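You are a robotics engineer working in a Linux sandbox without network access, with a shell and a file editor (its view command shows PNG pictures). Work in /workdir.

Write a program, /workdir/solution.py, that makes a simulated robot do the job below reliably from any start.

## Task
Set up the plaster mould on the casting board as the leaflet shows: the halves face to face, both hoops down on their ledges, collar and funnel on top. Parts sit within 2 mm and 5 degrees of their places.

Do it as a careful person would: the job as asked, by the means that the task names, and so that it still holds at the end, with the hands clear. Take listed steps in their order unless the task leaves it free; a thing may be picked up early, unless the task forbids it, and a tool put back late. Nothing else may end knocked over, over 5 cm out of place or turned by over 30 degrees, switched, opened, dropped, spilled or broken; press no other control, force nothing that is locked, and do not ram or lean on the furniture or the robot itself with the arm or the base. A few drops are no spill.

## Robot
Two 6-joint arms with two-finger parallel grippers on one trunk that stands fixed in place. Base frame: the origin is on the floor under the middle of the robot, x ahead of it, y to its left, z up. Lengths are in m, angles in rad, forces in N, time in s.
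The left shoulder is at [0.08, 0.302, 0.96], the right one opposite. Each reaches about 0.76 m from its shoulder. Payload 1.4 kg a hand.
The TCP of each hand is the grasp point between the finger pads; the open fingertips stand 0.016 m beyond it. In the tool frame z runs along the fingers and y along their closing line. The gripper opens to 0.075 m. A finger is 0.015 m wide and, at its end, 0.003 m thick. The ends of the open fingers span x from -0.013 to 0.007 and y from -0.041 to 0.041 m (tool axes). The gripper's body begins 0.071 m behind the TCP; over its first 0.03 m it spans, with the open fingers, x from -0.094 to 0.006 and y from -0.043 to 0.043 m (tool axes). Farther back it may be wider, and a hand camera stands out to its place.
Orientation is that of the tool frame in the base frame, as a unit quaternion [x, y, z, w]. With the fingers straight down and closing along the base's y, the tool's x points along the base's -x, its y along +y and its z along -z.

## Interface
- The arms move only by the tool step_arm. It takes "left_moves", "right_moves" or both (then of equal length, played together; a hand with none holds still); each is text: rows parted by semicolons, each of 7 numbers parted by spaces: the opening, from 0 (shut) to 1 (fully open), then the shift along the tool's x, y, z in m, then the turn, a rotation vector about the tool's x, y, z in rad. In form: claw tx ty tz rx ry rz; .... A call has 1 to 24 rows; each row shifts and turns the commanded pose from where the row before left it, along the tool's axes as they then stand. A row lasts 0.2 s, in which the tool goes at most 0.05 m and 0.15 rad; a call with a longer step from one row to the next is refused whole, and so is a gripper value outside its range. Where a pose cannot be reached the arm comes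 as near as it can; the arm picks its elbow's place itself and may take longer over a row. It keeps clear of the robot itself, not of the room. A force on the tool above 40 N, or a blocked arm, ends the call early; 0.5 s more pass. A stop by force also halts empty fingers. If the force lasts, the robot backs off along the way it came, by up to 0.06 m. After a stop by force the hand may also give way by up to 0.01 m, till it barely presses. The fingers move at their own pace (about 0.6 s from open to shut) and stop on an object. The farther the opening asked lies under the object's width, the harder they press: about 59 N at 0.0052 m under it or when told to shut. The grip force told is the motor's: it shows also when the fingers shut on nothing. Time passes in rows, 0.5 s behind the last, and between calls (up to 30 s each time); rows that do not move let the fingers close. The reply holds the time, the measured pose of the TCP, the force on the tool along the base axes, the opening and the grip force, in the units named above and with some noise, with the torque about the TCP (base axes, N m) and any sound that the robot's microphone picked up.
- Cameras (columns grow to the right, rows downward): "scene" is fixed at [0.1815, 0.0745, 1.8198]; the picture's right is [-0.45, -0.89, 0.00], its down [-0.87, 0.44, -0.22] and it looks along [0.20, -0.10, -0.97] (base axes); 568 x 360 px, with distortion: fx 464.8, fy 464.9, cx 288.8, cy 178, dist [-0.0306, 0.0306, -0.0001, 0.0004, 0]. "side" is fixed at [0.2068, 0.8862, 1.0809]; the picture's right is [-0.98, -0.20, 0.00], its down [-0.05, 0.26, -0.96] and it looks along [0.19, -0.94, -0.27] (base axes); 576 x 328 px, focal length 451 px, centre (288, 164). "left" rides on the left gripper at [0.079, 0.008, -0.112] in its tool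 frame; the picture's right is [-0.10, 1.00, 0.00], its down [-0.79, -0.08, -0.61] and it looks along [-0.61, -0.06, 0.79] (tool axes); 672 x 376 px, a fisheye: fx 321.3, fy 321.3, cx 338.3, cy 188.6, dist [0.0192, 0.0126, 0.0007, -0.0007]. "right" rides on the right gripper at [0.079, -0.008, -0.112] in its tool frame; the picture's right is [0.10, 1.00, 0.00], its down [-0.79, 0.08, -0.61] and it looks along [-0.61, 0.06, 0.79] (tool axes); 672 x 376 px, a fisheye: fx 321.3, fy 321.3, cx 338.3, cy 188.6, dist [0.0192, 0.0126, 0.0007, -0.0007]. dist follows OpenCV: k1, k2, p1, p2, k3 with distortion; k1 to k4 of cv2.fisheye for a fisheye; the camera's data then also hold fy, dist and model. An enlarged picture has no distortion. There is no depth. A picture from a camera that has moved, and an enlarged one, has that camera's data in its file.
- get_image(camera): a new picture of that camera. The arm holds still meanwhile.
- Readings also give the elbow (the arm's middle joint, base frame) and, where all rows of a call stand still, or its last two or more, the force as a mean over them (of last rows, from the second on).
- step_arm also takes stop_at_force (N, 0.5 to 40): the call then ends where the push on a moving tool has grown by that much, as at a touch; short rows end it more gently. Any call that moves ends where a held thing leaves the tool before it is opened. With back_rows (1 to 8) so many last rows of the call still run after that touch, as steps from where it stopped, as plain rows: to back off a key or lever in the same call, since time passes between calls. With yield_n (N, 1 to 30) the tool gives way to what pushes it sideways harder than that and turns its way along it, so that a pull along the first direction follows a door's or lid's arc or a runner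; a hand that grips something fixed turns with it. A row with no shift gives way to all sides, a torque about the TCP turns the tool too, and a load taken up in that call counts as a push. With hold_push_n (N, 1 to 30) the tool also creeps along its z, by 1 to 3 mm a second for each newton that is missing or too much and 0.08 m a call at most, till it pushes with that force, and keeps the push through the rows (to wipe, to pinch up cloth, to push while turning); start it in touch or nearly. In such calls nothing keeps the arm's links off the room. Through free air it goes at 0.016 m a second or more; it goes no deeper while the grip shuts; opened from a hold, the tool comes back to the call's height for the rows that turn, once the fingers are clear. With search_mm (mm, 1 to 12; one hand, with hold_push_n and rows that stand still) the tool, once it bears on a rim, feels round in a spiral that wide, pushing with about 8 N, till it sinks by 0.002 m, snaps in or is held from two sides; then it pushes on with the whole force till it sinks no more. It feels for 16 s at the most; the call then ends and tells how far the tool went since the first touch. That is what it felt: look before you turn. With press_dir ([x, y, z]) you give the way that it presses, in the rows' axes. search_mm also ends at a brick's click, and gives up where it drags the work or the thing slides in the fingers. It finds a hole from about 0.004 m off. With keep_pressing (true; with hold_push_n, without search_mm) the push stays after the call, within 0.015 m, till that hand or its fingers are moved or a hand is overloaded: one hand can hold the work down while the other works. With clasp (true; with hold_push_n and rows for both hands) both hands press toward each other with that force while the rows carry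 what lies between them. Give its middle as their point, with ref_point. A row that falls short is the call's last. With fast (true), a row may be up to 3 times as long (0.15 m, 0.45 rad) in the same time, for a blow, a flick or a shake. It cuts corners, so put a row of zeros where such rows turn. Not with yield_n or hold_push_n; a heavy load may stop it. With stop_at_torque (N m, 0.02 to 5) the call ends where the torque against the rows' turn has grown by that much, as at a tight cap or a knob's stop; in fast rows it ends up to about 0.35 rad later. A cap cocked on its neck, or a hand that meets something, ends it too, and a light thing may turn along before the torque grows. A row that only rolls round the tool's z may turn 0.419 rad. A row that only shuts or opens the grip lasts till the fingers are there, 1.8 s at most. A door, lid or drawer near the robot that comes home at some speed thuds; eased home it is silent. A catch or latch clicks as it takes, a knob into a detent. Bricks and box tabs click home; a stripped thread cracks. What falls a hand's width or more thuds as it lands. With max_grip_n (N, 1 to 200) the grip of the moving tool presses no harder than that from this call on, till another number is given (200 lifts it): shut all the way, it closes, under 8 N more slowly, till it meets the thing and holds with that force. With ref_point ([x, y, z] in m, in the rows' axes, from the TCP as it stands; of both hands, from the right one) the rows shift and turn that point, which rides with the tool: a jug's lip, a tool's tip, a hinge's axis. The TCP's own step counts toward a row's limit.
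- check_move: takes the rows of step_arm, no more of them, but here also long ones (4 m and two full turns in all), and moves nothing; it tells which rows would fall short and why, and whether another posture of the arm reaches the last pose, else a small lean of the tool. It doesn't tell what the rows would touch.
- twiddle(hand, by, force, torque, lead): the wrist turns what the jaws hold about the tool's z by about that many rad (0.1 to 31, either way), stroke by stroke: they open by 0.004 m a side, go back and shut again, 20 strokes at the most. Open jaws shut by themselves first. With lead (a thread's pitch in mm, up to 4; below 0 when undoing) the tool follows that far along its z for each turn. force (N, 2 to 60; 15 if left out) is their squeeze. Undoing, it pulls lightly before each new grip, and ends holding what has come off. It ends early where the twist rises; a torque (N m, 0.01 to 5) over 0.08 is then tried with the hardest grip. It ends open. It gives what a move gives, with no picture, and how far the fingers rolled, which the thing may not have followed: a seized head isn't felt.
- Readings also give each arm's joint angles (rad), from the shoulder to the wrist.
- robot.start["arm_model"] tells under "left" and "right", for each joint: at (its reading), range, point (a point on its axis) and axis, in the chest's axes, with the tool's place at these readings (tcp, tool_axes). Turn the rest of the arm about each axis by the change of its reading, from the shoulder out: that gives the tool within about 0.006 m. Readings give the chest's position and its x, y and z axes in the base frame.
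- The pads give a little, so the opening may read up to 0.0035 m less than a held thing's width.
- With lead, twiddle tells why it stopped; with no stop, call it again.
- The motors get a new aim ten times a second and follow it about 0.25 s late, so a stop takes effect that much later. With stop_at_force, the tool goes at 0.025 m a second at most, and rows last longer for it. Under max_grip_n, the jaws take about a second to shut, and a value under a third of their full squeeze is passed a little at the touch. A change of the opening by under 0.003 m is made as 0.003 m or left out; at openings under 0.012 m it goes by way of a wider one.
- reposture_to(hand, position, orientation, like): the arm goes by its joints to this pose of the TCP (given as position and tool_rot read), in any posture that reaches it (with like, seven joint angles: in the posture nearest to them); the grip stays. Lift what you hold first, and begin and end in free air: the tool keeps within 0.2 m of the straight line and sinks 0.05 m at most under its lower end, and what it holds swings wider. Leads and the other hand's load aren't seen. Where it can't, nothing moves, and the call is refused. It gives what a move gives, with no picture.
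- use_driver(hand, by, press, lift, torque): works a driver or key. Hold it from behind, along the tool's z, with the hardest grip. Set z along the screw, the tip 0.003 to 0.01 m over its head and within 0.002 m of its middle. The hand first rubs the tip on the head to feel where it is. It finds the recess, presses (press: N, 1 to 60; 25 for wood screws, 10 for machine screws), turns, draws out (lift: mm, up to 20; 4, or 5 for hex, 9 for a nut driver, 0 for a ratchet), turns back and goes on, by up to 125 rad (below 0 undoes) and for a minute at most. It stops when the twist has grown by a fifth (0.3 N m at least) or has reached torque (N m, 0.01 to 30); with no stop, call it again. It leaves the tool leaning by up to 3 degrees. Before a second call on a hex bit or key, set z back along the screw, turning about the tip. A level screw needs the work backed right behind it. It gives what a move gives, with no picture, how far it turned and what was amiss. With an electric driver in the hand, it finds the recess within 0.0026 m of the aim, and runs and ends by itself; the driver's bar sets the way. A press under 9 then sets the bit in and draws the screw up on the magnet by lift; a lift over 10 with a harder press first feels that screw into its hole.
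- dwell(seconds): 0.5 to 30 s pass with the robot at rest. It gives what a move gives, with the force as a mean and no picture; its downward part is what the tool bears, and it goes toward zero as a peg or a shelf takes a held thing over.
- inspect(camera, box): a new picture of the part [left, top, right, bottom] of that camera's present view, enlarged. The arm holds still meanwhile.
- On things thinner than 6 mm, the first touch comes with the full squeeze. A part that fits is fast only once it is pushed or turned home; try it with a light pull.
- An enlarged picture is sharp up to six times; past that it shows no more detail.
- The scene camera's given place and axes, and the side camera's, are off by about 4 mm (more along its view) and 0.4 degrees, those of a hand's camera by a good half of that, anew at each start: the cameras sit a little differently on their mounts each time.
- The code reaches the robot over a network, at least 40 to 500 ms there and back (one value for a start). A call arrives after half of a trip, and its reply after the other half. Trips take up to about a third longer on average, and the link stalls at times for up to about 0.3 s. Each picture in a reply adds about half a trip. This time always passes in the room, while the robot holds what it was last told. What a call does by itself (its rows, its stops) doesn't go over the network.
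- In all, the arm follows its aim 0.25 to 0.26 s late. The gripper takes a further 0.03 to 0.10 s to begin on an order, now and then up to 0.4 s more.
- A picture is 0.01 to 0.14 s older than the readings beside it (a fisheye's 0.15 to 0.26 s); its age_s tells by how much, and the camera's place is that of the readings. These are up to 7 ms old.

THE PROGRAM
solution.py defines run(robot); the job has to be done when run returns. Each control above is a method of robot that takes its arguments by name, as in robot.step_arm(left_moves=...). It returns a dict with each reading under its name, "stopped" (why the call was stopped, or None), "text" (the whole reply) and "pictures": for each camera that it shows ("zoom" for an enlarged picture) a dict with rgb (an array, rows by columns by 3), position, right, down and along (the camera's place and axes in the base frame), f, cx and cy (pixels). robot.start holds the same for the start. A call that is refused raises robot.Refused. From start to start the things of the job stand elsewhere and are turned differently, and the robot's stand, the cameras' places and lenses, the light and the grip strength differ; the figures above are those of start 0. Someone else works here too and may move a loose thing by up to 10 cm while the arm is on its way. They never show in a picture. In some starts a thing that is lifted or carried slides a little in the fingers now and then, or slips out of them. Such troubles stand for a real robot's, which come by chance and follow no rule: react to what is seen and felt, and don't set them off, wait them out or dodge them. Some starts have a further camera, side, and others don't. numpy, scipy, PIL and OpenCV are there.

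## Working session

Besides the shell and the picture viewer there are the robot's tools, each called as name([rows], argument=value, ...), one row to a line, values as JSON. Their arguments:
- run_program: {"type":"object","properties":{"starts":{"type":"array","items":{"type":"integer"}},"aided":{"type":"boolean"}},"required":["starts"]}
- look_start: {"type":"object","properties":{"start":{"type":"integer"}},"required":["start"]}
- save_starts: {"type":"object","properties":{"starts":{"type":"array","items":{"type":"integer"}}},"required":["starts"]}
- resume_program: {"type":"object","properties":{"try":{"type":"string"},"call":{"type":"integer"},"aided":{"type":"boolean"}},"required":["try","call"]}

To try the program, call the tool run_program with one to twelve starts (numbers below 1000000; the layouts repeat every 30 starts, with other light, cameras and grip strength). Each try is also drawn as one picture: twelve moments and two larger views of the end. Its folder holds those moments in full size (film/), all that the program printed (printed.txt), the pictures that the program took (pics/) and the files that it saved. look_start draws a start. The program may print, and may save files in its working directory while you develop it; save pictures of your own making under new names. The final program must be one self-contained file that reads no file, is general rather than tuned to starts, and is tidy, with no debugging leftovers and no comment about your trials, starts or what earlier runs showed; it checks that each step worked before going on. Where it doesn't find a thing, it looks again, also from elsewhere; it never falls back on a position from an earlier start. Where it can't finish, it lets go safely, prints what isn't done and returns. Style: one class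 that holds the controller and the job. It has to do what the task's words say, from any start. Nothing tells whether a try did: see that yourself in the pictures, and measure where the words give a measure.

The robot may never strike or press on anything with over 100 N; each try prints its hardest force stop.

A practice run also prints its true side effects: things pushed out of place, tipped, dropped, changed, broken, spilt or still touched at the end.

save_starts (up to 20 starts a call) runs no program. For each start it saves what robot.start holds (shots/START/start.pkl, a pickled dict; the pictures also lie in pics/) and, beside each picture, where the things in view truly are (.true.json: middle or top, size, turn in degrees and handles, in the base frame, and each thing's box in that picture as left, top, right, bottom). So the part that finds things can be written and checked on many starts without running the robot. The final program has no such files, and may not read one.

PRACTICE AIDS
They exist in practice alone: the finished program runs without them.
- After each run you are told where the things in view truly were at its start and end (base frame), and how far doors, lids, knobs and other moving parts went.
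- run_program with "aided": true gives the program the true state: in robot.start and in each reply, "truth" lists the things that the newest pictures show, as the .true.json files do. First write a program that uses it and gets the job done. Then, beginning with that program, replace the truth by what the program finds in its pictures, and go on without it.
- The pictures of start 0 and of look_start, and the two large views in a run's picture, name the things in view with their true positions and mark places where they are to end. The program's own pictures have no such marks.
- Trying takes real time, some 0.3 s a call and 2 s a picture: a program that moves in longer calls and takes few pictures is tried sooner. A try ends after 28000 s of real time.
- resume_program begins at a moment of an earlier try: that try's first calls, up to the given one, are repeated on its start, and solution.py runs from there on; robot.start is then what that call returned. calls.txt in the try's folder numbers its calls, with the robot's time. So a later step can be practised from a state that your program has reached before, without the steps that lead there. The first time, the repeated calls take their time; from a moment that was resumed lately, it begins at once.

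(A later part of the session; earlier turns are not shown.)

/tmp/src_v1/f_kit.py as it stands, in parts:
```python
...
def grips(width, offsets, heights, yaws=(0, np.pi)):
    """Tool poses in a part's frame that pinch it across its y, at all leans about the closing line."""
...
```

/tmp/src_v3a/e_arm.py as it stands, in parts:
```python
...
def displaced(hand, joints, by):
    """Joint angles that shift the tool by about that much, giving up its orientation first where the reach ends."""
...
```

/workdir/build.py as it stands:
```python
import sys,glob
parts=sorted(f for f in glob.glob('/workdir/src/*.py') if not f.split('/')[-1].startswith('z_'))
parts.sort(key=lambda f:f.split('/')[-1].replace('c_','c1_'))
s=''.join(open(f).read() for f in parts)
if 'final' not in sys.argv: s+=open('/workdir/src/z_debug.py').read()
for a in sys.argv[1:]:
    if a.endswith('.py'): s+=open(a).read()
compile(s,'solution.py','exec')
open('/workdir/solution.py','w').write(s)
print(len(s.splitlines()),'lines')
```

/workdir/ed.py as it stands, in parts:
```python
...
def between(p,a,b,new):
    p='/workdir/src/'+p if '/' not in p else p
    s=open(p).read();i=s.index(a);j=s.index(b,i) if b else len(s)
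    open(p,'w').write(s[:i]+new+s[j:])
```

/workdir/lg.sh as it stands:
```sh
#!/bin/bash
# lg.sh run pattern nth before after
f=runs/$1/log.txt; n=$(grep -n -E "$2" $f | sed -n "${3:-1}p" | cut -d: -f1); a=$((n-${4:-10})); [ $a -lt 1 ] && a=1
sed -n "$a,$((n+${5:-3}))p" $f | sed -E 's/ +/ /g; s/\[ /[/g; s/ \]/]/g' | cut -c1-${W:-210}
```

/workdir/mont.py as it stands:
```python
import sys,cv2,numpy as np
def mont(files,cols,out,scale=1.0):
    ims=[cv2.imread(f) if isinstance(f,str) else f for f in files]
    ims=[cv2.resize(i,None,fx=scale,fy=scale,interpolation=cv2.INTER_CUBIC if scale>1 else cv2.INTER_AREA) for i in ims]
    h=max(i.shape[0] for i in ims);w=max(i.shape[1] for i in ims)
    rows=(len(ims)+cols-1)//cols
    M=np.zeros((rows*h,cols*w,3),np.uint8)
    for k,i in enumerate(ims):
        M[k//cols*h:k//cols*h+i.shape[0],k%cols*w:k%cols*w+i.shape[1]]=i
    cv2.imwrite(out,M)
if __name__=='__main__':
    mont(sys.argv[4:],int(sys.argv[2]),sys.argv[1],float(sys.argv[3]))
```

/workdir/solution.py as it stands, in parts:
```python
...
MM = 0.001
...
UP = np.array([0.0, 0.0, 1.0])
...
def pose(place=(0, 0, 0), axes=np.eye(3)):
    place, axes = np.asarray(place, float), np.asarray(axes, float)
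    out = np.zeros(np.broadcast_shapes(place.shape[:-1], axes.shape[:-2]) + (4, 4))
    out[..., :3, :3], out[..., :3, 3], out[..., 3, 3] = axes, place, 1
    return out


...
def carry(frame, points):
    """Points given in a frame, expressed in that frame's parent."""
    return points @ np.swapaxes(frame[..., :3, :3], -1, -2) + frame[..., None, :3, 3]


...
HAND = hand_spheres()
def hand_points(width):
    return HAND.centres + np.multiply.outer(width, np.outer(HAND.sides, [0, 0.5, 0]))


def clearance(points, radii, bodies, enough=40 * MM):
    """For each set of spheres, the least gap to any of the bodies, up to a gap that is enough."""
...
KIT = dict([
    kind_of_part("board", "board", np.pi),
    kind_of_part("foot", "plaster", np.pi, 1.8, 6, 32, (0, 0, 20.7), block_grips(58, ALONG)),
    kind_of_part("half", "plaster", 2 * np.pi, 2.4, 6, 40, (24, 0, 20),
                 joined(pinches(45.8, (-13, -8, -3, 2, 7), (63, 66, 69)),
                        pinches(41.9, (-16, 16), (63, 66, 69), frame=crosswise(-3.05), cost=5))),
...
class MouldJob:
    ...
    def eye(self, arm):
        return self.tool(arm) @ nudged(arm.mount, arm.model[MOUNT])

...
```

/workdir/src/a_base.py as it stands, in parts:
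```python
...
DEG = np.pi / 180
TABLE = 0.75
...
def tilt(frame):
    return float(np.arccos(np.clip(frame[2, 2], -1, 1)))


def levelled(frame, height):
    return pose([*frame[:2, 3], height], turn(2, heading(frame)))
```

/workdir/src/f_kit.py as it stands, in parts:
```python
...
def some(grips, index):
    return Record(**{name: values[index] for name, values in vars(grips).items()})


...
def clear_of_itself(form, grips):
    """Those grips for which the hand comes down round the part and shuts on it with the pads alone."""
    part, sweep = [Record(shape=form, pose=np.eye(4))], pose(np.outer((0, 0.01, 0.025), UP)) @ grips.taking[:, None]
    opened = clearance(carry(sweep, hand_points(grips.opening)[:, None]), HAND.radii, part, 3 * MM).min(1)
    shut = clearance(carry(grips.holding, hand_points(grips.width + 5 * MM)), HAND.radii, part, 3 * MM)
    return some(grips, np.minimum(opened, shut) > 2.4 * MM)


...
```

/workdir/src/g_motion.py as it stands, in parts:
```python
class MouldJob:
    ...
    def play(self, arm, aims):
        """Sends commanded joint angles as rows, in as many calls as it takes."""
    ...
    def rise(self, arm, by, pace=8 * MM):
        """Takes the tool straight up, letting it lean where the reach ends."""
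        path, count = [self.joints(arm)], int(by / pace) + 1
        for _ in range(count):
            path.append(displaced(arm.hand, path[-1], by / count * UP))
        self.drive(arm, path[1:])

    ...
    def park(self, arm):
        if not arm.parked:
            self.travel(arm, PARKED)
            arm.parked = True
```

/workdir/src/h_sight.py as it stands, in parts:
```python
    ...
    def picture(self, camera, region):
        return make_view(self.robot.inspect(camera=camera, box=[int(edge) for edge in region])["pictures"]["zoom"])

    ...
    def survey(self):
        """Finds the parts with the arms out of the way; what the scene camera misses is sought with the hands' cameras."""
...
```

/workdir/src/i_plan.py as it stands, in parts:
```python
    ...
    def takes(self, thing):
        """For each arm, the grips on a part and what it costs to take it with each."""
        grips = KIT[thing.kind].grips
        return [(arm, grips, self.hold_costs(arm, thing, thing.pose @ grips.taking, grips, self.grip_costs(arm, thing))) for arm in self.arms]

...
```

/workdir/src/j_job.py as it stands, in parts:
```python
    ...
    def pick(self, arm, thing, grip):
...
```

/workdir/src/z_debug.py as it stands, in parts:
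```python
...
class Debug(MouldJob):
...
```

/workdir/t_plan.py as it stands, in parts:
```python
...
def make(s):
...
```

```bash
cd /workdir && python3 -c "
import time,resource
t=time.time()
import solution
print(time.time()-t, resource.getrusage(resource.RUSAGE_SELF).ru_maxrss/1024,'MB')
print({k:len(v.grips.cost) for k,v in solution.KIT.items() if v.grips})
"; free -m; ls -la runs/023_start5[4-9]/pics | head -60
```

```text
4.260254859924316 1244.2421875 MB
{'foot': 7836, 'half': 518, 'blue': 1300, 'red': 1148, 'collar': 8336, 'funnel': 432}
               total        used        free      shared  buff/cache   available
Mem:            3984         484        3048          13         680        3500
Swap:              0           0           0
runs/023_start54/pics:
total 47024
drwxr-xr-x 2 agent agent   4096 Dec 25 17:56 .
drwxr-xr-x 4 agent agent   4096 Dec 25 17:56 ..
-rw-r--r-- 1 agent agent    276 Jan  1  1970 000_left.json
-rw-r--r-- 1 agent agent 340040 Jan  1  1970 000_left.png
-rw-r--r-- 1 agent agent    274 Jan  1  1970 000_right.json
-rw-r--r-- 1 agent agent 365558 Jan  1  1970 000_right.png
-rw-r--r-- 1 agent agent    275 Jan  1  1970 000_scene.json
-rw-r--r-- 1 agent agent 276555 Jan  1  1970 000_scene.png
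-rw-r--r-- 1 agent agent    194 Jan  1  1970 000_side.json
-rw-r--r-- 1 agent agent 272174 Jan  1  1970 000_side.png
-rw-r--r-- 1 agent agent    196 Jan  1  1970 004_zoom.json
-rw-r--r-- 1 agent agent 297094 Jan  1  1970 004_zoom.png
-rw-r--r-- 1 agent agent    196 Jan  1  1970 005_zoom.json
-rw-r--r-- 1 agent agent 222764 Jan  1  1970 005_zoom.png
-rw-r--r-- 1 agent agent    196 Jan  1  1970 007_zoom.json
-rw-r--r-- 1 agent agent 237994 Jan  1  1970 007_zoom.png
-rw-r--r-- 1 agent agent    197 Jan  1  1970 008_zoom.json
-rw-r--r-- 1 agent agent 218561 Jan  1  1970 008_zoom.png
-rw-r--r-- 1 agent agent    197 Jan  1  1970 009_zoom.json
-rw-r--r-- 1 agent agent 223469 Jan  1  1970 009_zoom.png
-rw-r--r-- 1 agent agent    198 Jan  1  1970 011_zoom.json
-rw-r--r-- 1 agent agent 215050 Jan  1  1970 011_zoom.png
-rw-r--r-- 1 agent agent    196 Jan  1  1970 012_zoom.json
-rw-r--r-- 1 agent agent 218011 Jan  1  1970 012_zoom.png
-rw-r--r-- 1 agent agent    198 Jan  1  1970 013_zoom.json
-rw-r--r-- 1 agent agent 205093 Jan  1  1970 013_zoom.png
-rw-r--r-- 1 agent agent    197 Jan  1  1970 019_zoom.json
-rw-r--r-- 1 agent agent 615533 Jan  1  1970 019_zoom.png
-rw-r--r-- 1 agent agent    200 Jan  1  1970 022_zoom.json
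-rw-r--r-- 1 agent agent 603456 Jan  1  1970 022_zoom.png
-rw-r--r-- 1 agent agent    198 Jan  1  1970 026_zoom.json
-rw-r--r-- 1 agent agent 597598 Jan  1  1970 026_zoom.png
-rw-r--r-- 1 agent agent    200 Jan  1  1970 033_zoom.json
-rw-r--r-- 1 agent agent 590444 Jan  1  1970 033_zoom.png
-rw-r--r-- 1 agent agent    199 Jan  1  1970 038_zoom.json
-rw-r--r-- 1 agent agent 588759 Jan  1  1970 038_zoom.png
-rw-r--r-- 1 agent agent    200 Jan  1  1970 042_zoom.json
-rw-r--r-- 1 agent agent 595844 Jan  1  1970 042_zoom.png
-rw-r--r-- 1 agent agent    200 Jan  1  1970 049_zoom.json
-rw-r--r-- 1 agent agent 601030 Jan  1  1970 049_zoom.png
-rw-r--r-- 1 agent agent    197 Jan  1  1970 055_zoom.json
-rw-r--r-- 1 agent agent 598505 Jan  1  1970 055_zoom.png
-rw-r--r-- 1 agent agent    199 Jan  1  1970 060_zoom.json
-rw-r--r-- 1 agent agent 598590 Jan  1  1970 060_zoom.png
-rw-r--r-- 1 agent agent    198 Jan  1  1970 066_zoom.json
-rw-r--r-- 1 agent agent 601035 Jan  1  1970 066_zoom.png
-rw-r--r-- 1 agent agent    197 Jan  1  1970 075_zoom.json
-rw-r--r-- 1 agent agent 613839 Jan  1  1970 075_zoom.png
-rw-r--r-- 1 agent agent    199 Jan  1  1970 079_zoom.json
-rw-r--r-- 1 agent agent 628030 Jan  1  1970 079_zoom.png
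-rw-r--r-- 1 agent agent    197 Jan  1  1970 082_zoom.json
-rw-r--r-- 1 agent agent 614807 Jan  1  1970 082_zoom.png
-rw-r--r-- 1 agent agent    199 Jan  1  1970 089_zoom.json
-rw-r--r-- 1 agent agent 609571 Jan  1  1970 089_zoom.png
-rw-r--r-- 1 agent agent    199 Jan  1  1970 096_zoom.json
-rw-r--r-- 1 agent agent 621407 Jan  1  1970 096_zoom.png
-rw-r--r-- 1 agent agent    200 Jan  1  1970 100_zoom.json
-rw-r--r-- 1 agent agent 629839 Jan  1  1970 100_zoom.png
```

View /workdir/runs/023_start56/film.png

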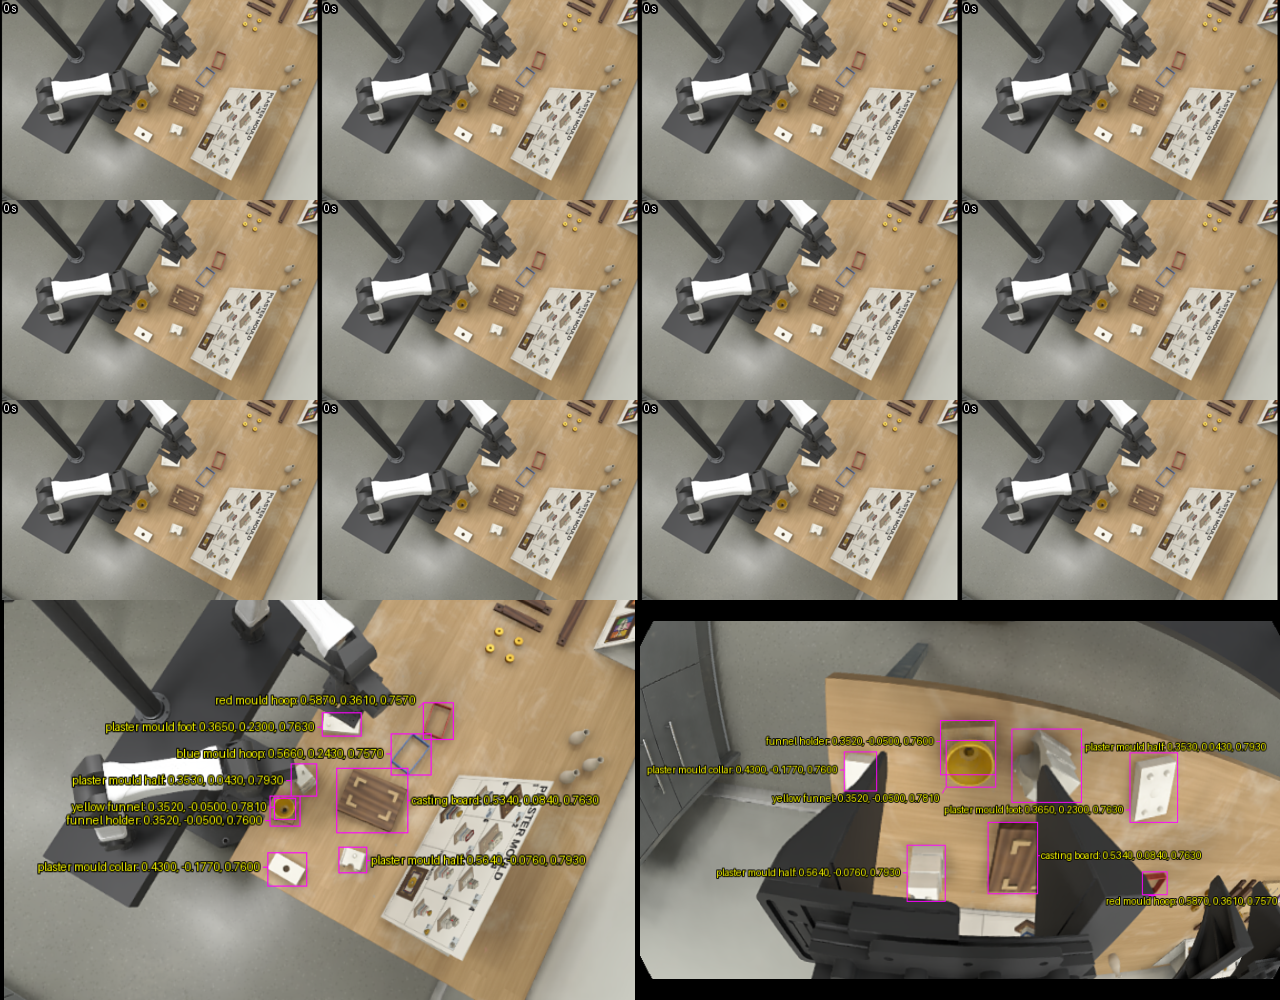

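```bash
cd /workdir && python3 mont.py /tmp/m.png 3 0.8 runs/023_start63/o053.jpg runs/023_start63/o054.jpg runs/023_start63/o055.jpg
```

```text
(no output)
```

View /tmp/m.png

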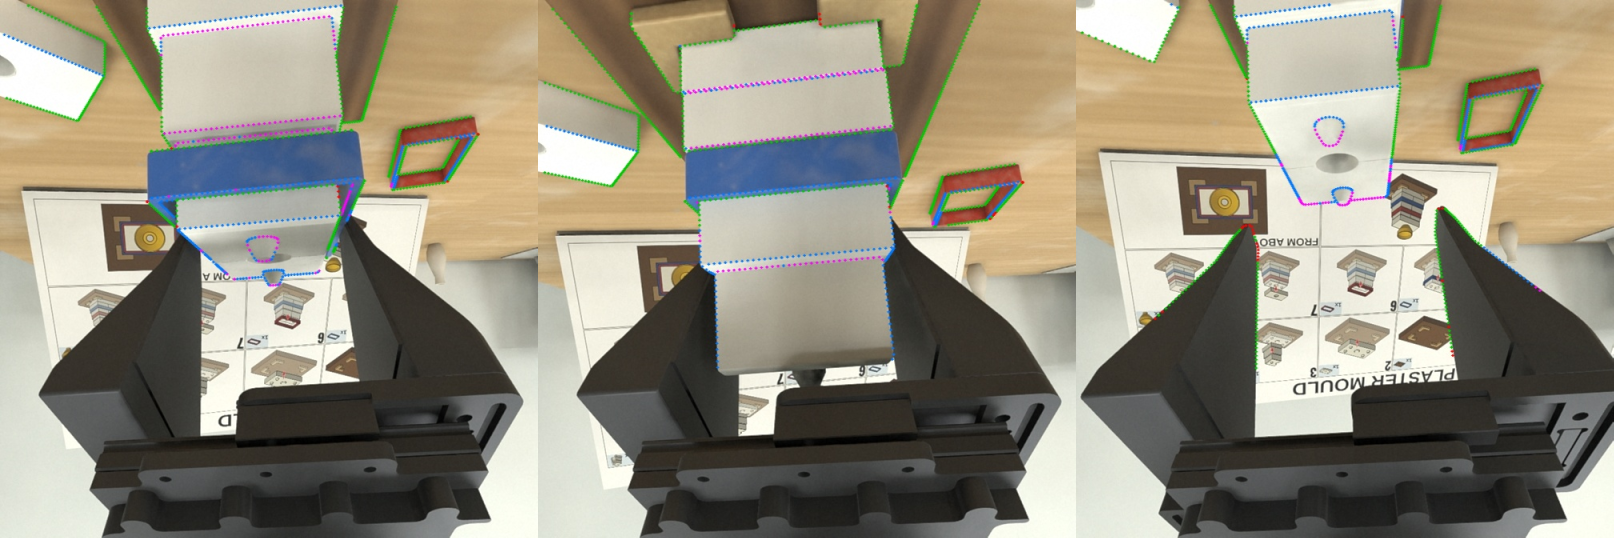

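```bash
cd /workdir && cp -r src /tmp/src_v3b && cat ed.py && grep -h "slipped" -B3 runs/02*/log.txt runs/019*/log.txt runs/016*/log.txt runs/015*/log.txt 2>/dev/null | cut -c1-220 | head -40; grep -c "seat check" runs/023*/log.txt | head -3; grep -h "seat check" runs/02*/log.txt | awk '{print $(NF>0?4:4)}' | tr -d 'check' | head -0; grep -h -A1 "seat check" runs/02*/log.txt | grep -o "seat check [0-9]*/[0-9.]*\|SEATED.*\|TROUBLE.*" | paste - - | awk '{split($3,a,"/"); print $NF, a[1], a[2]}' | sort -k1,1 -k2,2n | awk '{s[$1]=s[$1]" "$2"/"$3} END{for(k in s) print k, s[k]}'
```

```text
def sub(p,*pairs):
    p='/workdir/src/'+p if '/' not in p else p
    s=open(p).read()
    for a,b in pairs:
        assert a in s,(p,a)
        s=s.replace(a,b)
    open(p,'w').write(s)
def between(p,a,b,new):
    p='/workdir/src/'+p if '/' not in p else p
    s=open(p).read();i=s.index(a);j=s.index(b,i) if b else len(s)
    open(p,'w').write(s[:i]+new+s[j:])
runs/023_start54/log.txt:7
runs/023_start55/log.txt:7
runs/023_start59/log.txt:7
funnel  107/0.91 110/0.86 111/0.81 111/0.85 113/0.91 125/0.88 126/0.89 126/0.91 128/0.81 129/0.84 129/0.89 130/0.84 131/0.84 131/0.90 134/0.90 136/0.91
red  118/0.94 138/0.91 154/0.97 159/0.98 167/0.97 169/0.98 170/0.96 171/0.97 187/0.86 200/0.84 219/0.62 219/0.85 220/0.97 221/0.66 222/0.65 222/0.71
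half  57/0.76 75/0.85 90/0.89 94/0.93 97/0.89 102/0.96 113/0.95 187/0.91 191/0.91 202/0.90 202/0.96 205/0.90 214/0.91 221/0.94 223/0.97 224/0.91 231/0.94 232/0.92 232/0.94 237/0.95 243/0.94 292/0.93 319/0.95 325/0.96 337/0.96 346/0.97 347/0.96 353/0.98 354/0.96 356/0.97 362/0.98 363/0.98 368/0.98 373/0.97
foot  208/0.88 258/0.95 264/0.94 266/0.94 267/0.95 270/0.94 271/0.95 272/0.93 272/0.94 272/0.95 273/0.94 273/0.94 274/0.94 276/0.92 277/0.94 279/0.96 291/0.96
collar  153/0.86 156/0.88 187/0.88 194/0.97 197/0.94 201/0.96 201/0.96 203/0.96 216/0.97 218/0.99 222/0.98 223/0.99 223/0.99 223/0.99 224/0.99 226/0.98
blue  15/0.83 47/0.94 57/0.95 79/0.96 107/0.91 113/0.96 136/0.93 154/0.95 159/0.96 171/0.98 172/0.96 173/0.97 178/0.94 178/0.98 183/0.89 185/0.98
```

```bash
cd /workdir && for r in runs/01[4-9]* runs/02*; do [ -f $r/log.txt ] && { s=$(grep -h "TROUBLE" $r/log.txt | sed 's/.*TROUBLE //' | cut -c1-70 | sort | uniq -c | sed 's/^ *//' | tr '\n' ';'); echo "$r $s"; }; done | tail -32; for r in 021_start50 023_start55 023_start60; do W=200 ./lg.sh $r "stopped short" 1 4 8; echo; done
```

```text
runs/016_start47 
runs/016_start48 4 the board isn't where it was;7 the left arm can't reach that far;4 the left arm can't reach the board;
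runs/016_start49 13 the half can't be found;1 the half caught on its way down;1 the half isn't where it was;
runs/016_start50 1 the board isn't where it was;13 the half can't be found;1 the half isn't where it was;
runs/016_start51 2 the board isn't where it was;1 the foot isn't where it was;11 the half can't be found;1 the half isn't where it was;
runs/016_start52 15 the left arm can't reach the board;
runs/016_start53 1 the foot caught on its way down;1 the red isn't where it was;
runs/017_start0 
runs/018_start0 
runs/019_start46 
runs/019_start48 
runs/019_start49 
runs/019_start50 
runs/019_start51 
runs/019_start52 
runs/020_start46 5 the half caught on its way down;
runs/021_start48 1 the half caught on its way down;1 the red caught on its way down;
runs/021_start49 3 the funnel caught on its way down;
runs/021_start50 1 the foot isn't where it was;1 the funnel caught on its way down;1 the left arm stopped short: stopped in row 8 (left hand): the held thi;
runs/021_start51 2 the half isn't where it was;1 the red caught on its way down;
runs/021_start52 1 the half caught on its way down;
runs/021_start76 2 the half caught on its way down;
runs/022_start36 3 the foot caught on its way down;
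runs/023_start54 1 the half caught on its way down;
runs/023_start55 1 the right arm stopped short: stopped in row 8 (right hand): the held t;
runs/023_start59 1 the half isn't where it was;
runs/023_start60 2 the blue caught on its way down;1 the half isn't where it was;1 the left arm stopped short: stopped in row 8 (left hand): the held thi;1 the red caught on its way down;
runs/023_start61 1 the half isn't where it was;
runs/023_start62 1 the funnel caught on its way down;
runs/023_start63 7 the blue can't be found;1 the blue doesn't show on the mould;1 the collar isn't where it was;
runs/023_start64 
runs/023_start66 
[153.5] lower 24->0 (1.1 -1.7 4.4) (-0.4 -0.2 1.0) (-0.9 0.8 -4.6) (-0.3 0.3 -1.4) [0.08 0.03 -0.01] j3 0.84
[154.6] look#30 1.0s tool [0.23 -0.13 0.14 -0.02 -0.06 0.] doubt 1.2 half:243/0.94
[154.6] settle 1.0 -> 1.0 in 0 [-0.58 0.48 -1.55 0.1 0.09 -0.05]
[160.9] >> stopped in row 8 (left hand): the held thing left the tool; the commanded pose is now the measured one
[160.9] TROUBLE the left arm stopped short: stopped in row 8 (left hand): the held thing left the tool; the commanded pose is now the measured one
[160.9] ^^^ widths [0.0, 0.0749] tool [[0.407, -0.137, 0.865], [0.235, -0.514, 1.072]]
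[173.8] adopt board [0.467, 0.125] 87
[173.8] adopt red [0.338, 0.187] 62
[173.8] adopt funnel [0.299, -0.015] 4
[173.8] adopt collar [0.56, -0.031] 27
[173.8] adopt half [0.4, -0.136] -89
[173.8] adopt blue [0.554, 0.312] 45
[173.8] SURVEY 36 easel (array([0.65, 0.08]), -87) clutter []

[199.4] lower 24->0 (-0.8 0.6 -0.1) (0.4 -0.3 0.3) (0.3 -0.1 1.6) (0.6 -0.2 0.1) [-0.02 0.13 0.] j3 1.27
[200.8] look#32 1.7s tool [0.13 -0.01 -0.16 -0. 0. 0.01] doubt 1.2 half:402/0.97
[200.8] settle 0.5 -> 0.5 in 0 [0.41 -0.19 0.22 -0.02 0.13 -0.02]
[207.4] >> stopped in row 8 (right hand): the held thing left the tool; the commanded pose is now the measured one
[207.4] TROUBLE the right arm stopped short: stopped in row 8 (right hand): the held thing left the tool; the commanded pose is now the measured one
[207.4] ^^^ widths [0.0747, 0.0028] tool [[0.227, 0.516, 1.071], [0.561, -0.231, 0.864]]
[218.9] adopt board [0.36, -0.055] 42
[218.9] adopt blue [0.345, 0.137] 67
[218.9] adopt red [0.524, -0.025] 12
[218.9] adopt funnel [0.366, -0.217] -2
[218.9] adopt half [0.557, -0.231] -178
[218.9] adopt collar [0.317, -0.315] 141
[218.9] SURVEY 39 easel (array([0.65, -0.01]), -97) clutter [[0.91, 0.23], [0.9, 0.35], [0.6, 0.6], [0.96, 0.29]]

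[443.0] picked width 45.4 force 34.8 in-hand off [0.52 -0.09 -0.41 0.1 -0. -0.05]
[443.0] PLACE collar 0
[445.5] >> heard: thud
[445.5] >> stopped in row 8 (left hand): the held thing left the tool; the commanded pose is now the measured one
[445.5] TROUBLE the left arm stopped short: stopped in row 8 (left hand): the held thing left the tool; the commanded pose is now the measured one
[445.5] ^^^ widths [0.0218, 0.064] tool [[0.433, -0.02, 0.922], [0.232, -0.512, 1.069]]
[456.1] adopt board [0.446, 0.128] 91
[456.1] adopt collar [0.431, -0.04] 156
[456.1] adopt funnel [0.308, -0.017] 0
[456.1] SURVEY 74 easel (array([0.66, 0.12]), -100) clutter []
[456.1] board 0.446 0.128 91; holder 0.308 -0.017 -0; foot 0.445 0.128 91; half 0.445 0.152 90; half 0.445 0.104 -90; blue 0.445 0.128 90; red 0.445 0.128 90; collar 0.431 -0.040 156; funnel 0.308 -0.
[456.1] PLAN collar left cost 2.7 lean 12 width 46 grip [21.66 -0. 21.83] spot None 0.2s
[467.9] look#75 1.1s tool [-0.44 -0.05 -0.04 0.02 0.01 -0.05] doubt 0.8 board:131/0.95 collar:228/0.99 funnel:26/0.90
```

```bash
cd /workdir && grep -h "adopt collar\|^.\{8\}     board" runs/023_start60/log.txt | cut -c1-260 | head; grep -h "^.\{8\}     board" runs/021_start50/log.txt runs/023_start55/log.txt | cut -c1-260;  grep -h "slid" runs/02*/log.txt | sed 's/.*look#\([0-9]*\).* \([a-z]*\)\*:.*slid \[\(.*\)\]/\2 \3/' | awk '{m=sqrt($2^2+$3^2+$4^2); r=sqrt($5^2+$6^2+$7^2); if (m>2.5||r>3) print}' | head -30
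```

```text
[   9.9]     board 0.446 0.128 90; holder 0.307 -0.017 11; foot 0.309 0.092 162; half 0.563 -0.020 -52; half 0.560 0.212 58; blue 0.313 0.289 114; red 0.569 0.350 98; collar 0.434 -0.032 155; funnel 0.307 -0.017 11
[ 456.1]   adopt collar [0.431, -0.04] 156
[ 456.1]     board 0.446 0.128 91; holder 0.308 -0.017 -0; foot 0.445 0.128 91; half 0.445 0.152 90; half 0.445 0.104 -90; blue 0.445 0.128 90; red 0.445 0.128 90; collar 0.431 -0.040 156; funnel 0.308 -0.017 -0
[   7.7]     board 0.467 0.125 87; holder 0.299 -0.015 3; foot 0.324 0.369 89; half 0.404 -0.131 -88; half 0.435 -0.010 -139; blue 0.554 0.312 45; red 0.338 0.187 62; collar 0.560 -0.031 27; funnel 0.299 -0.015 3
[ 173.8]     board 0.467 0.125 87; holder 0.299 -0.015 4; foot 0.466 0.126 87; half 0.400 -0.136 -89; half 0.465 0.101 -93; blue 0.554 0.312 45; red 0.338 0.187 62; collar 0.560 -0.031 27; funnel 0.299 -0.015 4
[  10.0]     board 0.360 -0.056 42; holder 0.366 -0.217 -3; foot 0.543 0.130 54; half 0.559 -0.231 -178; half 0.455 -0.203 119; blue 0.345 0.137 67; red 0.524 -0.025 12; collar 0.317 -0.315 141; funnel 0.366 -0.217 -3
[ 218.9]     board 0.360 -0.055 42; holder 0.366 -0.217 -2; foot 0.360 -0.056 -138; half 0.557 -0.231 -178; half 0.378 -0.040 42; blue 0.345 0.137 67; red 0.524 -0.025 12; collar 0.317 -0.315 141; funnel 0.366 -0.217 -2
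half  5.    0.2   5.5  -0.07  1.54  0.37
collar  2.28 -0.05  5.8   0.02 -1.48 -0.19
half  5.45  0.05  6.8  -0.02 -0.46  0.25
funnel -2.82 -0.15  3.01  0.2  -0.16 -0.2 
half -0.5   0.07  5.21 -0.14 -1.78  0.18
red -1.01  0.05 -3.04 -0.47  0.02  0.22
foot -0.84 -0.02  6.06  0.01 -3.94 -0.04
half -0.58  0.02  8.51 -0.07 -3.79  0.07
red  1.11 -0.01  2.97 -0.06 -0.4  -0.  
funnel  0.58  0.03 -0.5  -0.13 -4.12  0.11
collar 2.02 0.02 0.54 0.03 4.2  0.12
[ 305.6]   look#52 1.0s tool [ 0.   -0.12  0.   -0.01 -0.   -0.01] doubt 0.9 half:150/0.89 slid [-0. -0. -0. -0. -0. -0.]
[ 309.6]   look#53 1.3s tool [-0.01  0.02 -0.32 -0.    0.03  0.  ] doubt 0.8 half:171/0.93 slid [ 0.  0. -0.  0.  0.  0.]
foot  1.66  0.05  2.25 -0.13  3.28 -0.09
half  8.87 -0.31  5.33  0.23  4.75 -0.09
half -3.9  -0.05  3.63  0.03 -3.84 -0.02
half -1.12 -0.    5.27  0.02 -2.76 -0.04
funnel  3.49 -0.07 -1.42 -0.04  5.26  0.01
foot  2.41 -0.02  1.94 -0.03  3.2  -0.06
half  3.79 -0.28  9.28  0.16 -0.49 -0.18
foot -2.07 -1.72  2.51  7.15  0.12 -1.34
```

```bash
cd /workdir && python3 - <<'EOF'
from ed import *
between('f_kit.py','def clear_of_itself','def kind_of_part','''def clear_of_itself(form, grips):
    """Those grips for which the hand comes down round the part and shuts on it with the pads alone."""
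    def room(grips):
        part, sweep = [Record(shape=form, pose=np.eye(4))], pose(np.outer((0, 0.01, 0.025), UP)) @ grips.taking[:, None]
        opened = clearance(carry(sweep, hand_points(grips.opening)[:, None]), HAND.radii, part, 3 * MM).min(1)
        return np.minimum(opened, clearance(carry(grips.holding, hand_points(grips.width + 5 * MM)), HAND.radii, part, 3 * MM))
    return some(grips, np.concatenate([room(some(grips, slice(i, i + 200))) for i in range(0, len(grips.cost), 200)]) > 2.4 * MM)


''')
EOF
python3 build.py final; cat t_plan.py | head -60; OMP_NUM_THREADS=1 python3 -c "
import time,resource
t=time.time()
import solution
print(time.time()-t, resource.getrusage(resource.RUSAGE_SELF).ru_maxrss/1024,'MB')
"; ls exp; cat explib.py | head -40
```

```text
1714 lines
import sys,pickle,time,numpy as np
from solution import *
L=pickle.load(open('layouts.pkl','rb'))
KIND={'casting board':'board','plaster mould foot':'foot','plaster mould half':'half','blue mould hoop':'blue','red mould hoop':'red','plaster mould collar':'collar','yellow funnel':'funnel','funnel holder':'holder'}
def undist(p):
    K=np.array([[p['f'],0,p['cx']-.5],[0,p['fy'],p['cy']-.5],[0,0,1]])
    q=dict(p);q.update(rgb=cv2.undistort(p['rgb'],K,np.array(p['dist'])));return q
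def make(s):
    st=pickle.load(open(f'shots/{s}/start.pkl','rb'));job=MouldJob(Record(start=st))
    v=make_view(undist(st['pictures']['scene']));lab=paint_labels(v);job.table=find_table(v,lab);job.easel=find_easel(v,lab)
    for t in L[s]:
        if 'leaflet' in t['name']: job.easel=Record(shape=SHAPES['easel'],pose=pose([*t['centre'][:2],TABLE],turn(2,t['yaw']*DEG))@pose([0,-.0965,0]))
        if t['name'] in KIND:
            th=next(x for x in job.things if x.kind==KIND[t['name']] and x.pose is None);th.pose=pose([*t['centre'][:2],t['foot_top_z'][0]],turn(2,t['yaw']*DEG))
    for a in job.arms: a.read=a.aim=PARKED.copy()
    job.covariance*=0.02
    return job
def play(job,log=None):
    out=[]
    for kind in STEPS:
        while c:=job.plan_clearing():
            out.append(f'CLEAR {c.thing.kind} {c.arm.hand[0]}{c.cost:.0f} {c.spot[:2,3].round(3).tolist()}');c.thing.pose=c.spot
            if len(out)>9: break
        for k in range(3):
            try: p=job.plan_pick(kind)
            except RuntimeError as e:
                th=next(x for x in job.things if x.kind==kind and not x.placed);g=KIT[kind].grips
                tk=[round(job.hold_costs(a,th,th.pose@g.taking,g,g.cost).min(),1) for a in job.arms];gv=[round(job.seat_costs(a,th,g,g.cost).min(),1) for a in job.arms]
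                out.append(f'**{kind} FAIL take{list(map(float,tk))} give{list(map(float,gv))}**');p=Record(thing=th,spot=None);i=0;break
            odd='' if p.grip.cost<4 else 'w' if p.grip.width<.01 else 'x' if p.grip.width<.043 else 's%d'%(size(gap(p.grip.taking,p.grip.holding)[3:])/DEG+.5) if p.grip.cost>=8 else ''
            out.append(f"{kind[:3]}{'>' if p.spot is not None else ' '}{p.arm.hand[0].upper()}{p.cost:.0f}/{np.arcsin(-p.grip.holding[2,0])/DEG:.0f}{odd}")
            if p.spot is None: i=job.seat_costs(p.arm,p.thing,some(p.grip,None),0.)[:,0].argmin();break
            p.thing.pose=p.spot
        p.thing.pose=job.seats(kind)[i];p.thing.placed=p.thing.mounted=True
    return ' '.join(out)
if __name__=='__main__':
  for s in map(int,sys.argv[1:]):
    job=make(s);t0=time.time()
    print(s,play(job),f'{time.time()-t0:.0f}s',flush=True)
2.4925365447998047 110.9765625 MB
ext.py
ext2.py
joints.py
joints2.py
survey.py
import pickle,time,cv2
def pose_of(r,h):
    T=np.eye(4);T[:3,:3]=Rot.from_quat(r[h+'_tool_rot']).as_matrix();T[:3,3]=r[h+'_position'];return T
class X:
    def __init__(s,robot):
        s.robot=robot;s.r=robot.start;s.cmd={h:pose_of(s.r,h) for h in SIGN};s.grip={h:1.0 for h in SIGN};s.log=[]
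    def rows(s,h,Ts,**kw):
        out=[]
        for T in Ts:
            D=np.linalg.inv(s.cmd[h])@T;s.cmd[h]=T
            out.append('%.4f '%s.grip[h]+' '.join('%.6f'%v for v in [*D[:3,3],*Rot.from_matrix(D[:3,:3]).as_rotvec()]))
        for i in range(0,len(out),24):
            s.r=s.robot.step_arm(**{h+'_moves':';'.join(out[i:i+24])},**kw)
            for l in s.r['text'].split('\n'):
                if not l.startswith(('t:','left_','right_','chest',h+' joints allow')): print('   >>',l)
        s.log.append((h,s.cmd[h].copy(),{k:v for k,v in s.r.items() if k!='pictures'}))
        return s.r
    def line(s,h,T,step=0.03,still=0,**kw):
        A=s.cmd[h];rv=Rot.from_matrix(A[:3,:3].T@T[:3,:3]).as_rotvec()
        n=int(max(1,np.ceil(np.linalg.norm(T[:3,3]-A[:3,3])/step),np.ceil(np.linalg.norm(rv)/0.12)));Ts=[]
        for k in range(1,n+1):
            M=np.eye(4);M[:3,:3]=A[:3,:3]@Rot.from_rotvec(rv*k/n).as_matrix();M[:3,3]=A[:3,3]+(T[:3,3]-A[:3,3])*k/n;Ts.append(M)
        return s.rows(h,Ts+[T]*still,**kw)
    def joint(s,h,q,still=0):
        q0=ik(h,s.cmd[h])[0];n=int(np.ceil(max(np.abs(q-q0).max(),1e-3)/0.06))
        return s.rows(h,[fk(h,q0+(q-q0)*k/n) for k in range(1,n+1)]+[fk(h,q)]*still)
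    def err(s,h):
        T=pose_of(s.r,h);qc=ik(h,s.cmd[h])[0];qr=np.delete(s.r[h+'_joint angles'],2)
        return 'dp %s dq %s dq2 %s F %s'%(np.round((T[:3,3]-s.cmd[h][:3,3])*1e3,1),np.round((qr-qc)*1e3),np.round((ik(h,T)[0]-qr)*1e3,1),s.r[h+'_wrist_force'])
    def shot(s,cam,box,name):
        r=s.robot.inspect(camera=cam,box=box) if box else s.robot.get_image(camera=cam)
        p=r['pictures']['zoom' if box else cam]
        pickle.dump((p,s.cmd.copy(),{k:v for k,v in s.r.items() if k!='pictures'}),open(name+'.pkl','wb'));cv2.imwrite(name+'.png',p['rgb'][:,:,::-1])
def pix(p,P):
    v=(np.array(P)-p['position'])@np.array([p['right'],p['down'],p['along']]).T
    return np.array([p['cx'],p['cy']])+p['f']*v[:2]/v[2]
```

```bash
cd /workdir && OMP_NUM_THREADS=1 python3 -c "
import resource,t_plan
for s in (2,6): print(t_plan.play(t_plan.make(s)))
print(resource.getrusage(resource.RUSAGE_SELF).ru_maxrss/1024,'MB')
"
cat > exp/drop.py <<'EOF'


def run(robot):
    job = Debug(robot)
    job.survey()
    rng = np.random.default_rng(int(robot.start["left_position"][0] * 1e4) + int(robot.start["pictures"]["scene"]["rgb"].sum()))
    for thing in [t for t in job.things if t.kind in ("half", "funnel", "blue")]:
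        try:
            arm, grips, costs = min(job.takes(thing), key=lambda o: o[2].min())
            job.pick(arm, thing, some(grips, costs.argmin()))
            h = rng.uniform(0.0, 0.11) * (thing.kind != "half") + rng.uniform(0.0, 0.08) * (thing.kind == "half")
            job.rise(arm, h)
            print(thing.kind, "dropped from", round(thing.pose[2, 3] - TABLE, 3), "tilt", round(tilt(thing.pose) / DEG, 1))
            arm.opening = arm.grip.width + 2 * MM
            thing.arm = arm.thing = None
            thing.pose = levelled(thing.pose, TABLE)
            job.play(arm, [displaced(arm.hand, arm.aim, 0.012 * k * UP) for k in range(1, 5)])
            job.park(arm)
        except RuntimeError as e:
            print("trouble", e)
    job.picture("scene", [120, 60, 440, 330])
EOF
python3 build.py exp/drop.py
```

```text
foo L1/12 CLEAR red l17 [0.475, 0.3] hal L2/24 hal>R14/-0 hal L2/24 blu L1/12 red L1/12 col L2/18 fun L1/18
foo>L46/54s15 foo L1/18 hal L2/24 hal L7/60 blu L1/18 red L2/18 col R3/36 fun L1/24
234.31640625 MB
1900 lines
```

run_program(starts=[30,31,33,34,35,37])

```text
start 30: the program ran to its end; ended at 146 s after 82 calls; force stops 0; side effects: none; picture: runs/024_start30/film.png
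truly, at the start (base frame, m): casting board middle [0.44, 0.13, 0.763], turned -90.0 degrees; plaster mould foot middle [0.302, 0.095, 0.763], turned -19.0 degrees; plaster mould half middle [0.555, 0.213, 0.793], turned 57.0 degrees; plaster mould half middle [0.556, -0.019, 0.793], turned -53.0 degrees; blue mould hoop middle [0.308, 0.292, 0.757], turned -67.0 degrees; red mould hoop middle [0.565, 0.351, 0.757], turned -82.0 degrees; plaster mould collar middle [0.427, -0.03, 0.76], turned 154.0 degrees; yellow funnel middle [0.299, -0.016, 0.781], turned -105.0 degrees; funnel holder middle [0.299, -0.016, 0.76], turned -105.0 degrees
truly, at the end (base frame, m): casting board middle [0.44, 0.13, 0.763], turned -90.0 degrees; plaster mould foot middle [0.302, 0.095, 0.763], turned -19.0 degrees; plaster mould half middle [0.553, 0.214, 0.793], turned 57.0 degrees; plaster mould half middle [0.476, 0.027, 0.774], turned 134.0 degrees; blue mould hoop middle [0.307, 0.29, 0.757], turned -67.0 degrees; red mould hoop middle [0.565, 0.351, 0.757], turned -82.0 degrees; plaster mould collar middle [0.427, -0.03, 0.76], turned 154.0 degrees; yellow funnel middle [0.299, -0.016, 0.781], turned -105.0 degrees; funnel holder middle [0.299, -0.016, 0.76], turned -105.0 degrees
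half dropped from 0.053 tilt 0.4
half dropped from 0.07 tilt 1.0
blue dropped from 0.091 tilt 0.3
trouble the half isn't where it was

start 31: the program ran to its end; ended at 153 s after 88 calls; force stops 0; side effects: none; picture: runs/024_start31/film.png
truly, at the start (base frame, m): casting board middle [0.475, 0.056, 0.763], turned -44.0 degrees; plaster mould foot middle [0.217, 0.155, 0.763], turned 121.0 degrees; plaster mould half middle [0.34, 0.026, 0.793], turned 122.0 degrees; plaster mould half middle [0.631, 0.071, 0.793], turned -151.0 degrees; blue mould hoop middle [0.354, 0.161, 0.757], turned -37.0 degrees; red mould hoop middle [0.45, 0.232, 0.757], turned 27.0 degrees; plaster mould collar middle [0.576, -0.155, 0.76], turned 70.0 degrees; yellow funnel middle [0.456, -0.08, 0.781], turned -37.0 degrees; funnel holder middle [0.456, -0.08, 0.76], turned -37.0 degrees; plaster mould leaflet middle [0.668, 0.285, 0.883], turned -42.0 degrees; brass thumb nut middle [0.179, 0.556, 0.757], turned 135.0 degrees
truly, at the end (base frame, m): casting board middle [0.475, 0.056, 0.763], turned -44.0 degrees; plaster mould foot middle [0.217, 0.155, 0.763], turned 121.0 degrees; plaster mould half middle [0.336, 0.022, 0.793], turned 122.0 degrees; plaster mould half middle [0.631, 0.071, 0.793], turned -151.0 degrees; blue mould hoop middle [0.354, 0.16, 0.757], turned -37.0 degrees; red mould hoop middle [0.45, 0.232, 0.757], turned 27.0 degrees; plaster mould collar middle [0.576, -0.155, 0.76], turned 70.0 degrees; yellow funnel middle [0.455, -0.079, 0.781], turned -37.0 degrees; brass thumb nut middle [0.179, 0.556, 0.757], turned 135.0 degrees; brass thumb nut middle [0.221, 0.599, 0.757], turned 135.0 degrees; short frame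 rail middle [0.111, 0.667, 0.757], turned -135.0 degrees; short frame rail middle [0.066, 0.712, 0.757], turned 45.0 degrees; unfired bud vase middle [0.488, 0.686, 0.788], turned -45.0 degrees; long frame rail middle [0.151, 0.815, 0.757], turned 135.0 degrees
trouble the half isn't where it was
half dropped from 0.04 tilt 1.1
blue dropped from 0.035 tilt 0.3
funnel dropped from 0.062 tilt 0.7

start 33: the program ran to its end; ended at 199 s after 100 calls; force stops 0; side effects: none; picture: runs/024_start33/film.png
truly, at the start (base frame, m): casting board middle [0.482, -0.064, 0.763], turned 15.0 degrees; plaster mould foot middle [0.351, 0.171, 0.763], turned 41.0 degrees; plaster mould half middle [0.547, -0.2, 0.793], turned 84.0 degrees; plaster mould half middle [0.626, -0.26, 0.793], turned 19.0 degrees; blue mould hoop middle [0.484, 0.134, 0.757], turned -67.0 degrees; red mould hoop middle [0.605, 0.105, 0.757], turned -157.0 degrees; plaster mould collar middle [0.454, -0.209, 0.76], turned -122.0 degrees; yellow funnel middle [0.349, -0.228, 0.781], turned -99.0 degrees; funnel holder middle [0.349, -0.228, 0.76], turned -99.0 degrees
truly, at the end (base frame, m): casting board middle [0.482, -0.064, 0.763], turned 15.0 degrees; plaster mould foot middle [0.351, 0.171, 0.763], turned 41.0 degrees; plaster mould half middle [0.545, -0.201, 0.793], turned 84.0 degrees; plaster mould half middle [0.551, -0.283, 0.774], turned -161.0 degrees; blue mould hoop middle [0.483, 0.134, 0.757], turned -67.0 degrees; red mould hoop middle [0.605, 0.105, 0.757], turned -157.0 degrees; plaster mould collar middle [0.454, -0.209, 0.76], turned -122.0 degrees; yellow funnel middle [0.349, -0.229, 0.781], turned -108.0 degrees; funnel holder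 middle [0.348, -0.228, 0.76], turned -99.0 degrees
half dropped from 0.076 tilt 0.3
half dropped from 0.089 tilt 1.1
blue dropped from 0.047 tilt 0.2
funnel dropped from 0.127 tilt 0.2

start 34: the program ran to its end; ended at 146 s after 69 calls; force stops 0; side effects: md half broken; picture: runs/024_start34/film.png
truly, at the start (base frame, m): casting board middle [0.548, 0.007, 0.763], turned -167.0 degrees; plaster mould foot middle [0.362, 0.182, 0.763], turned -138.0 degrees; plaster mould half middle [0.456, -0.137, 0.793], turned 171.0 degrees; plaster mould half middle [0.588, -0.163, 0.793], turned -37.0 degrees; blue mould hoop middle [0.526, 0.161, 0.757], turned -91.0 degrees; red mould hoop middle [0.587, 0.357, 0.757], turned -169.0 degrees; plaster mould collar middle [0.35, 0.077, 0.76], turned 7.0 degrees; yellow funnel middle [0.398, -0.012, 0.781], turned -104.0 degrees; funnel holder middle [0.398, -0.012, 0.76], turned -104.0 degrees
truly, at the end (base frame, m): casting board middle [0.548, 0.007, 0.763], turned -167.0 degrees; plaster mould foot middle [0.362, 0.182, 0.763], turned -138.0 degrees; plaster mould half middle [0.449, -0.138, 0.793], turned 164.0 degrees; plaster mould half middle [-7.924, 5.282, -60.029], turned 25.0 degrees; blue mould hoop middle [0.589, 0.182, 0.757], turned -73.0 degrees; red mould hoop middle [0.587, 0.357, 0.757], turned -169.0 degrees; plaster mould collar middle [0.35, 0.077, 0.76], turned 7.0 degrees; yellow funnel middle [0.397, -0.012, 0.781], turned -104.0 degrees
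half dropped from 0.105 tilt 1.3
trouble the half isn't where it was
trouble the blue isn't where it was
funnel dropped from 0.068 tilt 0.8

start 35: the program ran to its end; ended at 177 s after 99 calls; force stops 0; side effects: none; picture: runs/024_start35/film.png
truly, at the start (base frame, m): casting board middle [0.589, -0.026, 0.763], turned 31.0 degrees; plaster mould foot middle [0.414, 0.038, 0.763], turned -36.0 degrees; plaster mould half middle [0.388, -0.221, 0.793], turned 56.0 degrees; plaster mould half middle [0.687, -0.174, 0.793], turned -93.0 degrees; blue mould hoop middle [0.52, 0.24, 0.757], turned 87.0 degrees; red mould hoop middle [0.635, 0.14, 0.757], turned 117.0 degrees; plaster mould collar middle [0.488, -0.214, 0.76], turned -131.0 degrees; yellow funnel middle [0.442, -0.069, 0.781], turned -79.0 degrees; funnel holder middle [0.442, -0.069, 0.76], turned -79.0 degrees
truly, at the end (base frame, m): casting board middle [0.589, -0.026, 0.763], turned 31.0 degrees; plaster mould foot middle [0.414, 0.038, 0.763], turned -36.0 degrees; plaster mould half middle [0.389, -0.22, 0.793], turned 56.0 degrees; plaster mould half middle [0.583, -0.17, 0.777], turned -100.0 degrees; blue mould hoop middle [0.525, 0.24, 0.757], turned 87.0 degrees; red mould hoop middle [0.635, 0.14, 0.757], turned 117.0 degrees; plaster mould collar middle [0.488, -0.214, 0.76], turned -131.0 degrees; yellow funnel middle [0.443, -0.07, 0.781], turned -77.0 degrees
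half dropped from 0.04 tilt 2.8
half dropped from 0.041 tilt 0.1
blue dropped from 0.034 tilt 0.6
funnel dropped from 0.064 tilt 0.1

start 37: the program ran to its end; ended at 138 s after 72 calls; force stops 0; side effects: none; picture: runs/024_start37/film.png
truly, at the start (base frame, m): casting board middle [0.463, 0.024, 0.763], turned 17.0 degrees; plaster mould foot middle [0.523, 0.316, 0.763], turned 4.0 degrees; plaster mould half middle [0.66, -0.098, 0.793], turned 113.0 degrees; plaster mould half middle [0.396, -0.192, 0.793], turned 130.0 degrees; blue mould hoop middle [0.444, 0.177, 0.757], turned 128.0 degrees; red mould hoop middle [0.562, 0.176, 0.757], turned 113.0 degrees; plaster mould collar middle [0.54, -0.163, 0.76], turned 123.0 degrees; yellow funnel middle [0.433, -0.108, 0.781], turned -86.0 degrees; funnel holder middle [0.433, -0.108, 0.76], turned -86.0 degrees
truly, at the end (base frame, m): casting board middle [0.463, 0.024, 0.763], turned 17.0 degrees; plaster mould foot middle [0.523, 0.316, 0.763], turned 4.0 degrees; plaster mould half middle [0.66, -0.098, 0.793], turned 113.0 degrees; plaster mould half middle [0.394, -0.193, 0.793], turned 130.0 degrees; blue mould hoop middle [0.445, 0.177, 0.757], turned 129.0 degrees; red mould hoop middle [0.562, 0.176, 0.757], turned 113.0 degrees; plaster mould collar middle [0.54, -0.163, 0.76], turned 123.0 degrees; yellow funnel middle [0.433, -0.108, 0.781], turned -86.0 degrees; funnel holder middle [0.433, -0.108, 0.76], turned -86.0 degrees; plaster mould leaflet middle [0.822, 0.126, 0.883], turned -87.0 degrees
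trouble the half isn't where it was
half dropped from 0.063 tilt 0.5
blue dropped from 0.125 tilt 0.3
trouble the funnel isn't where it was
```

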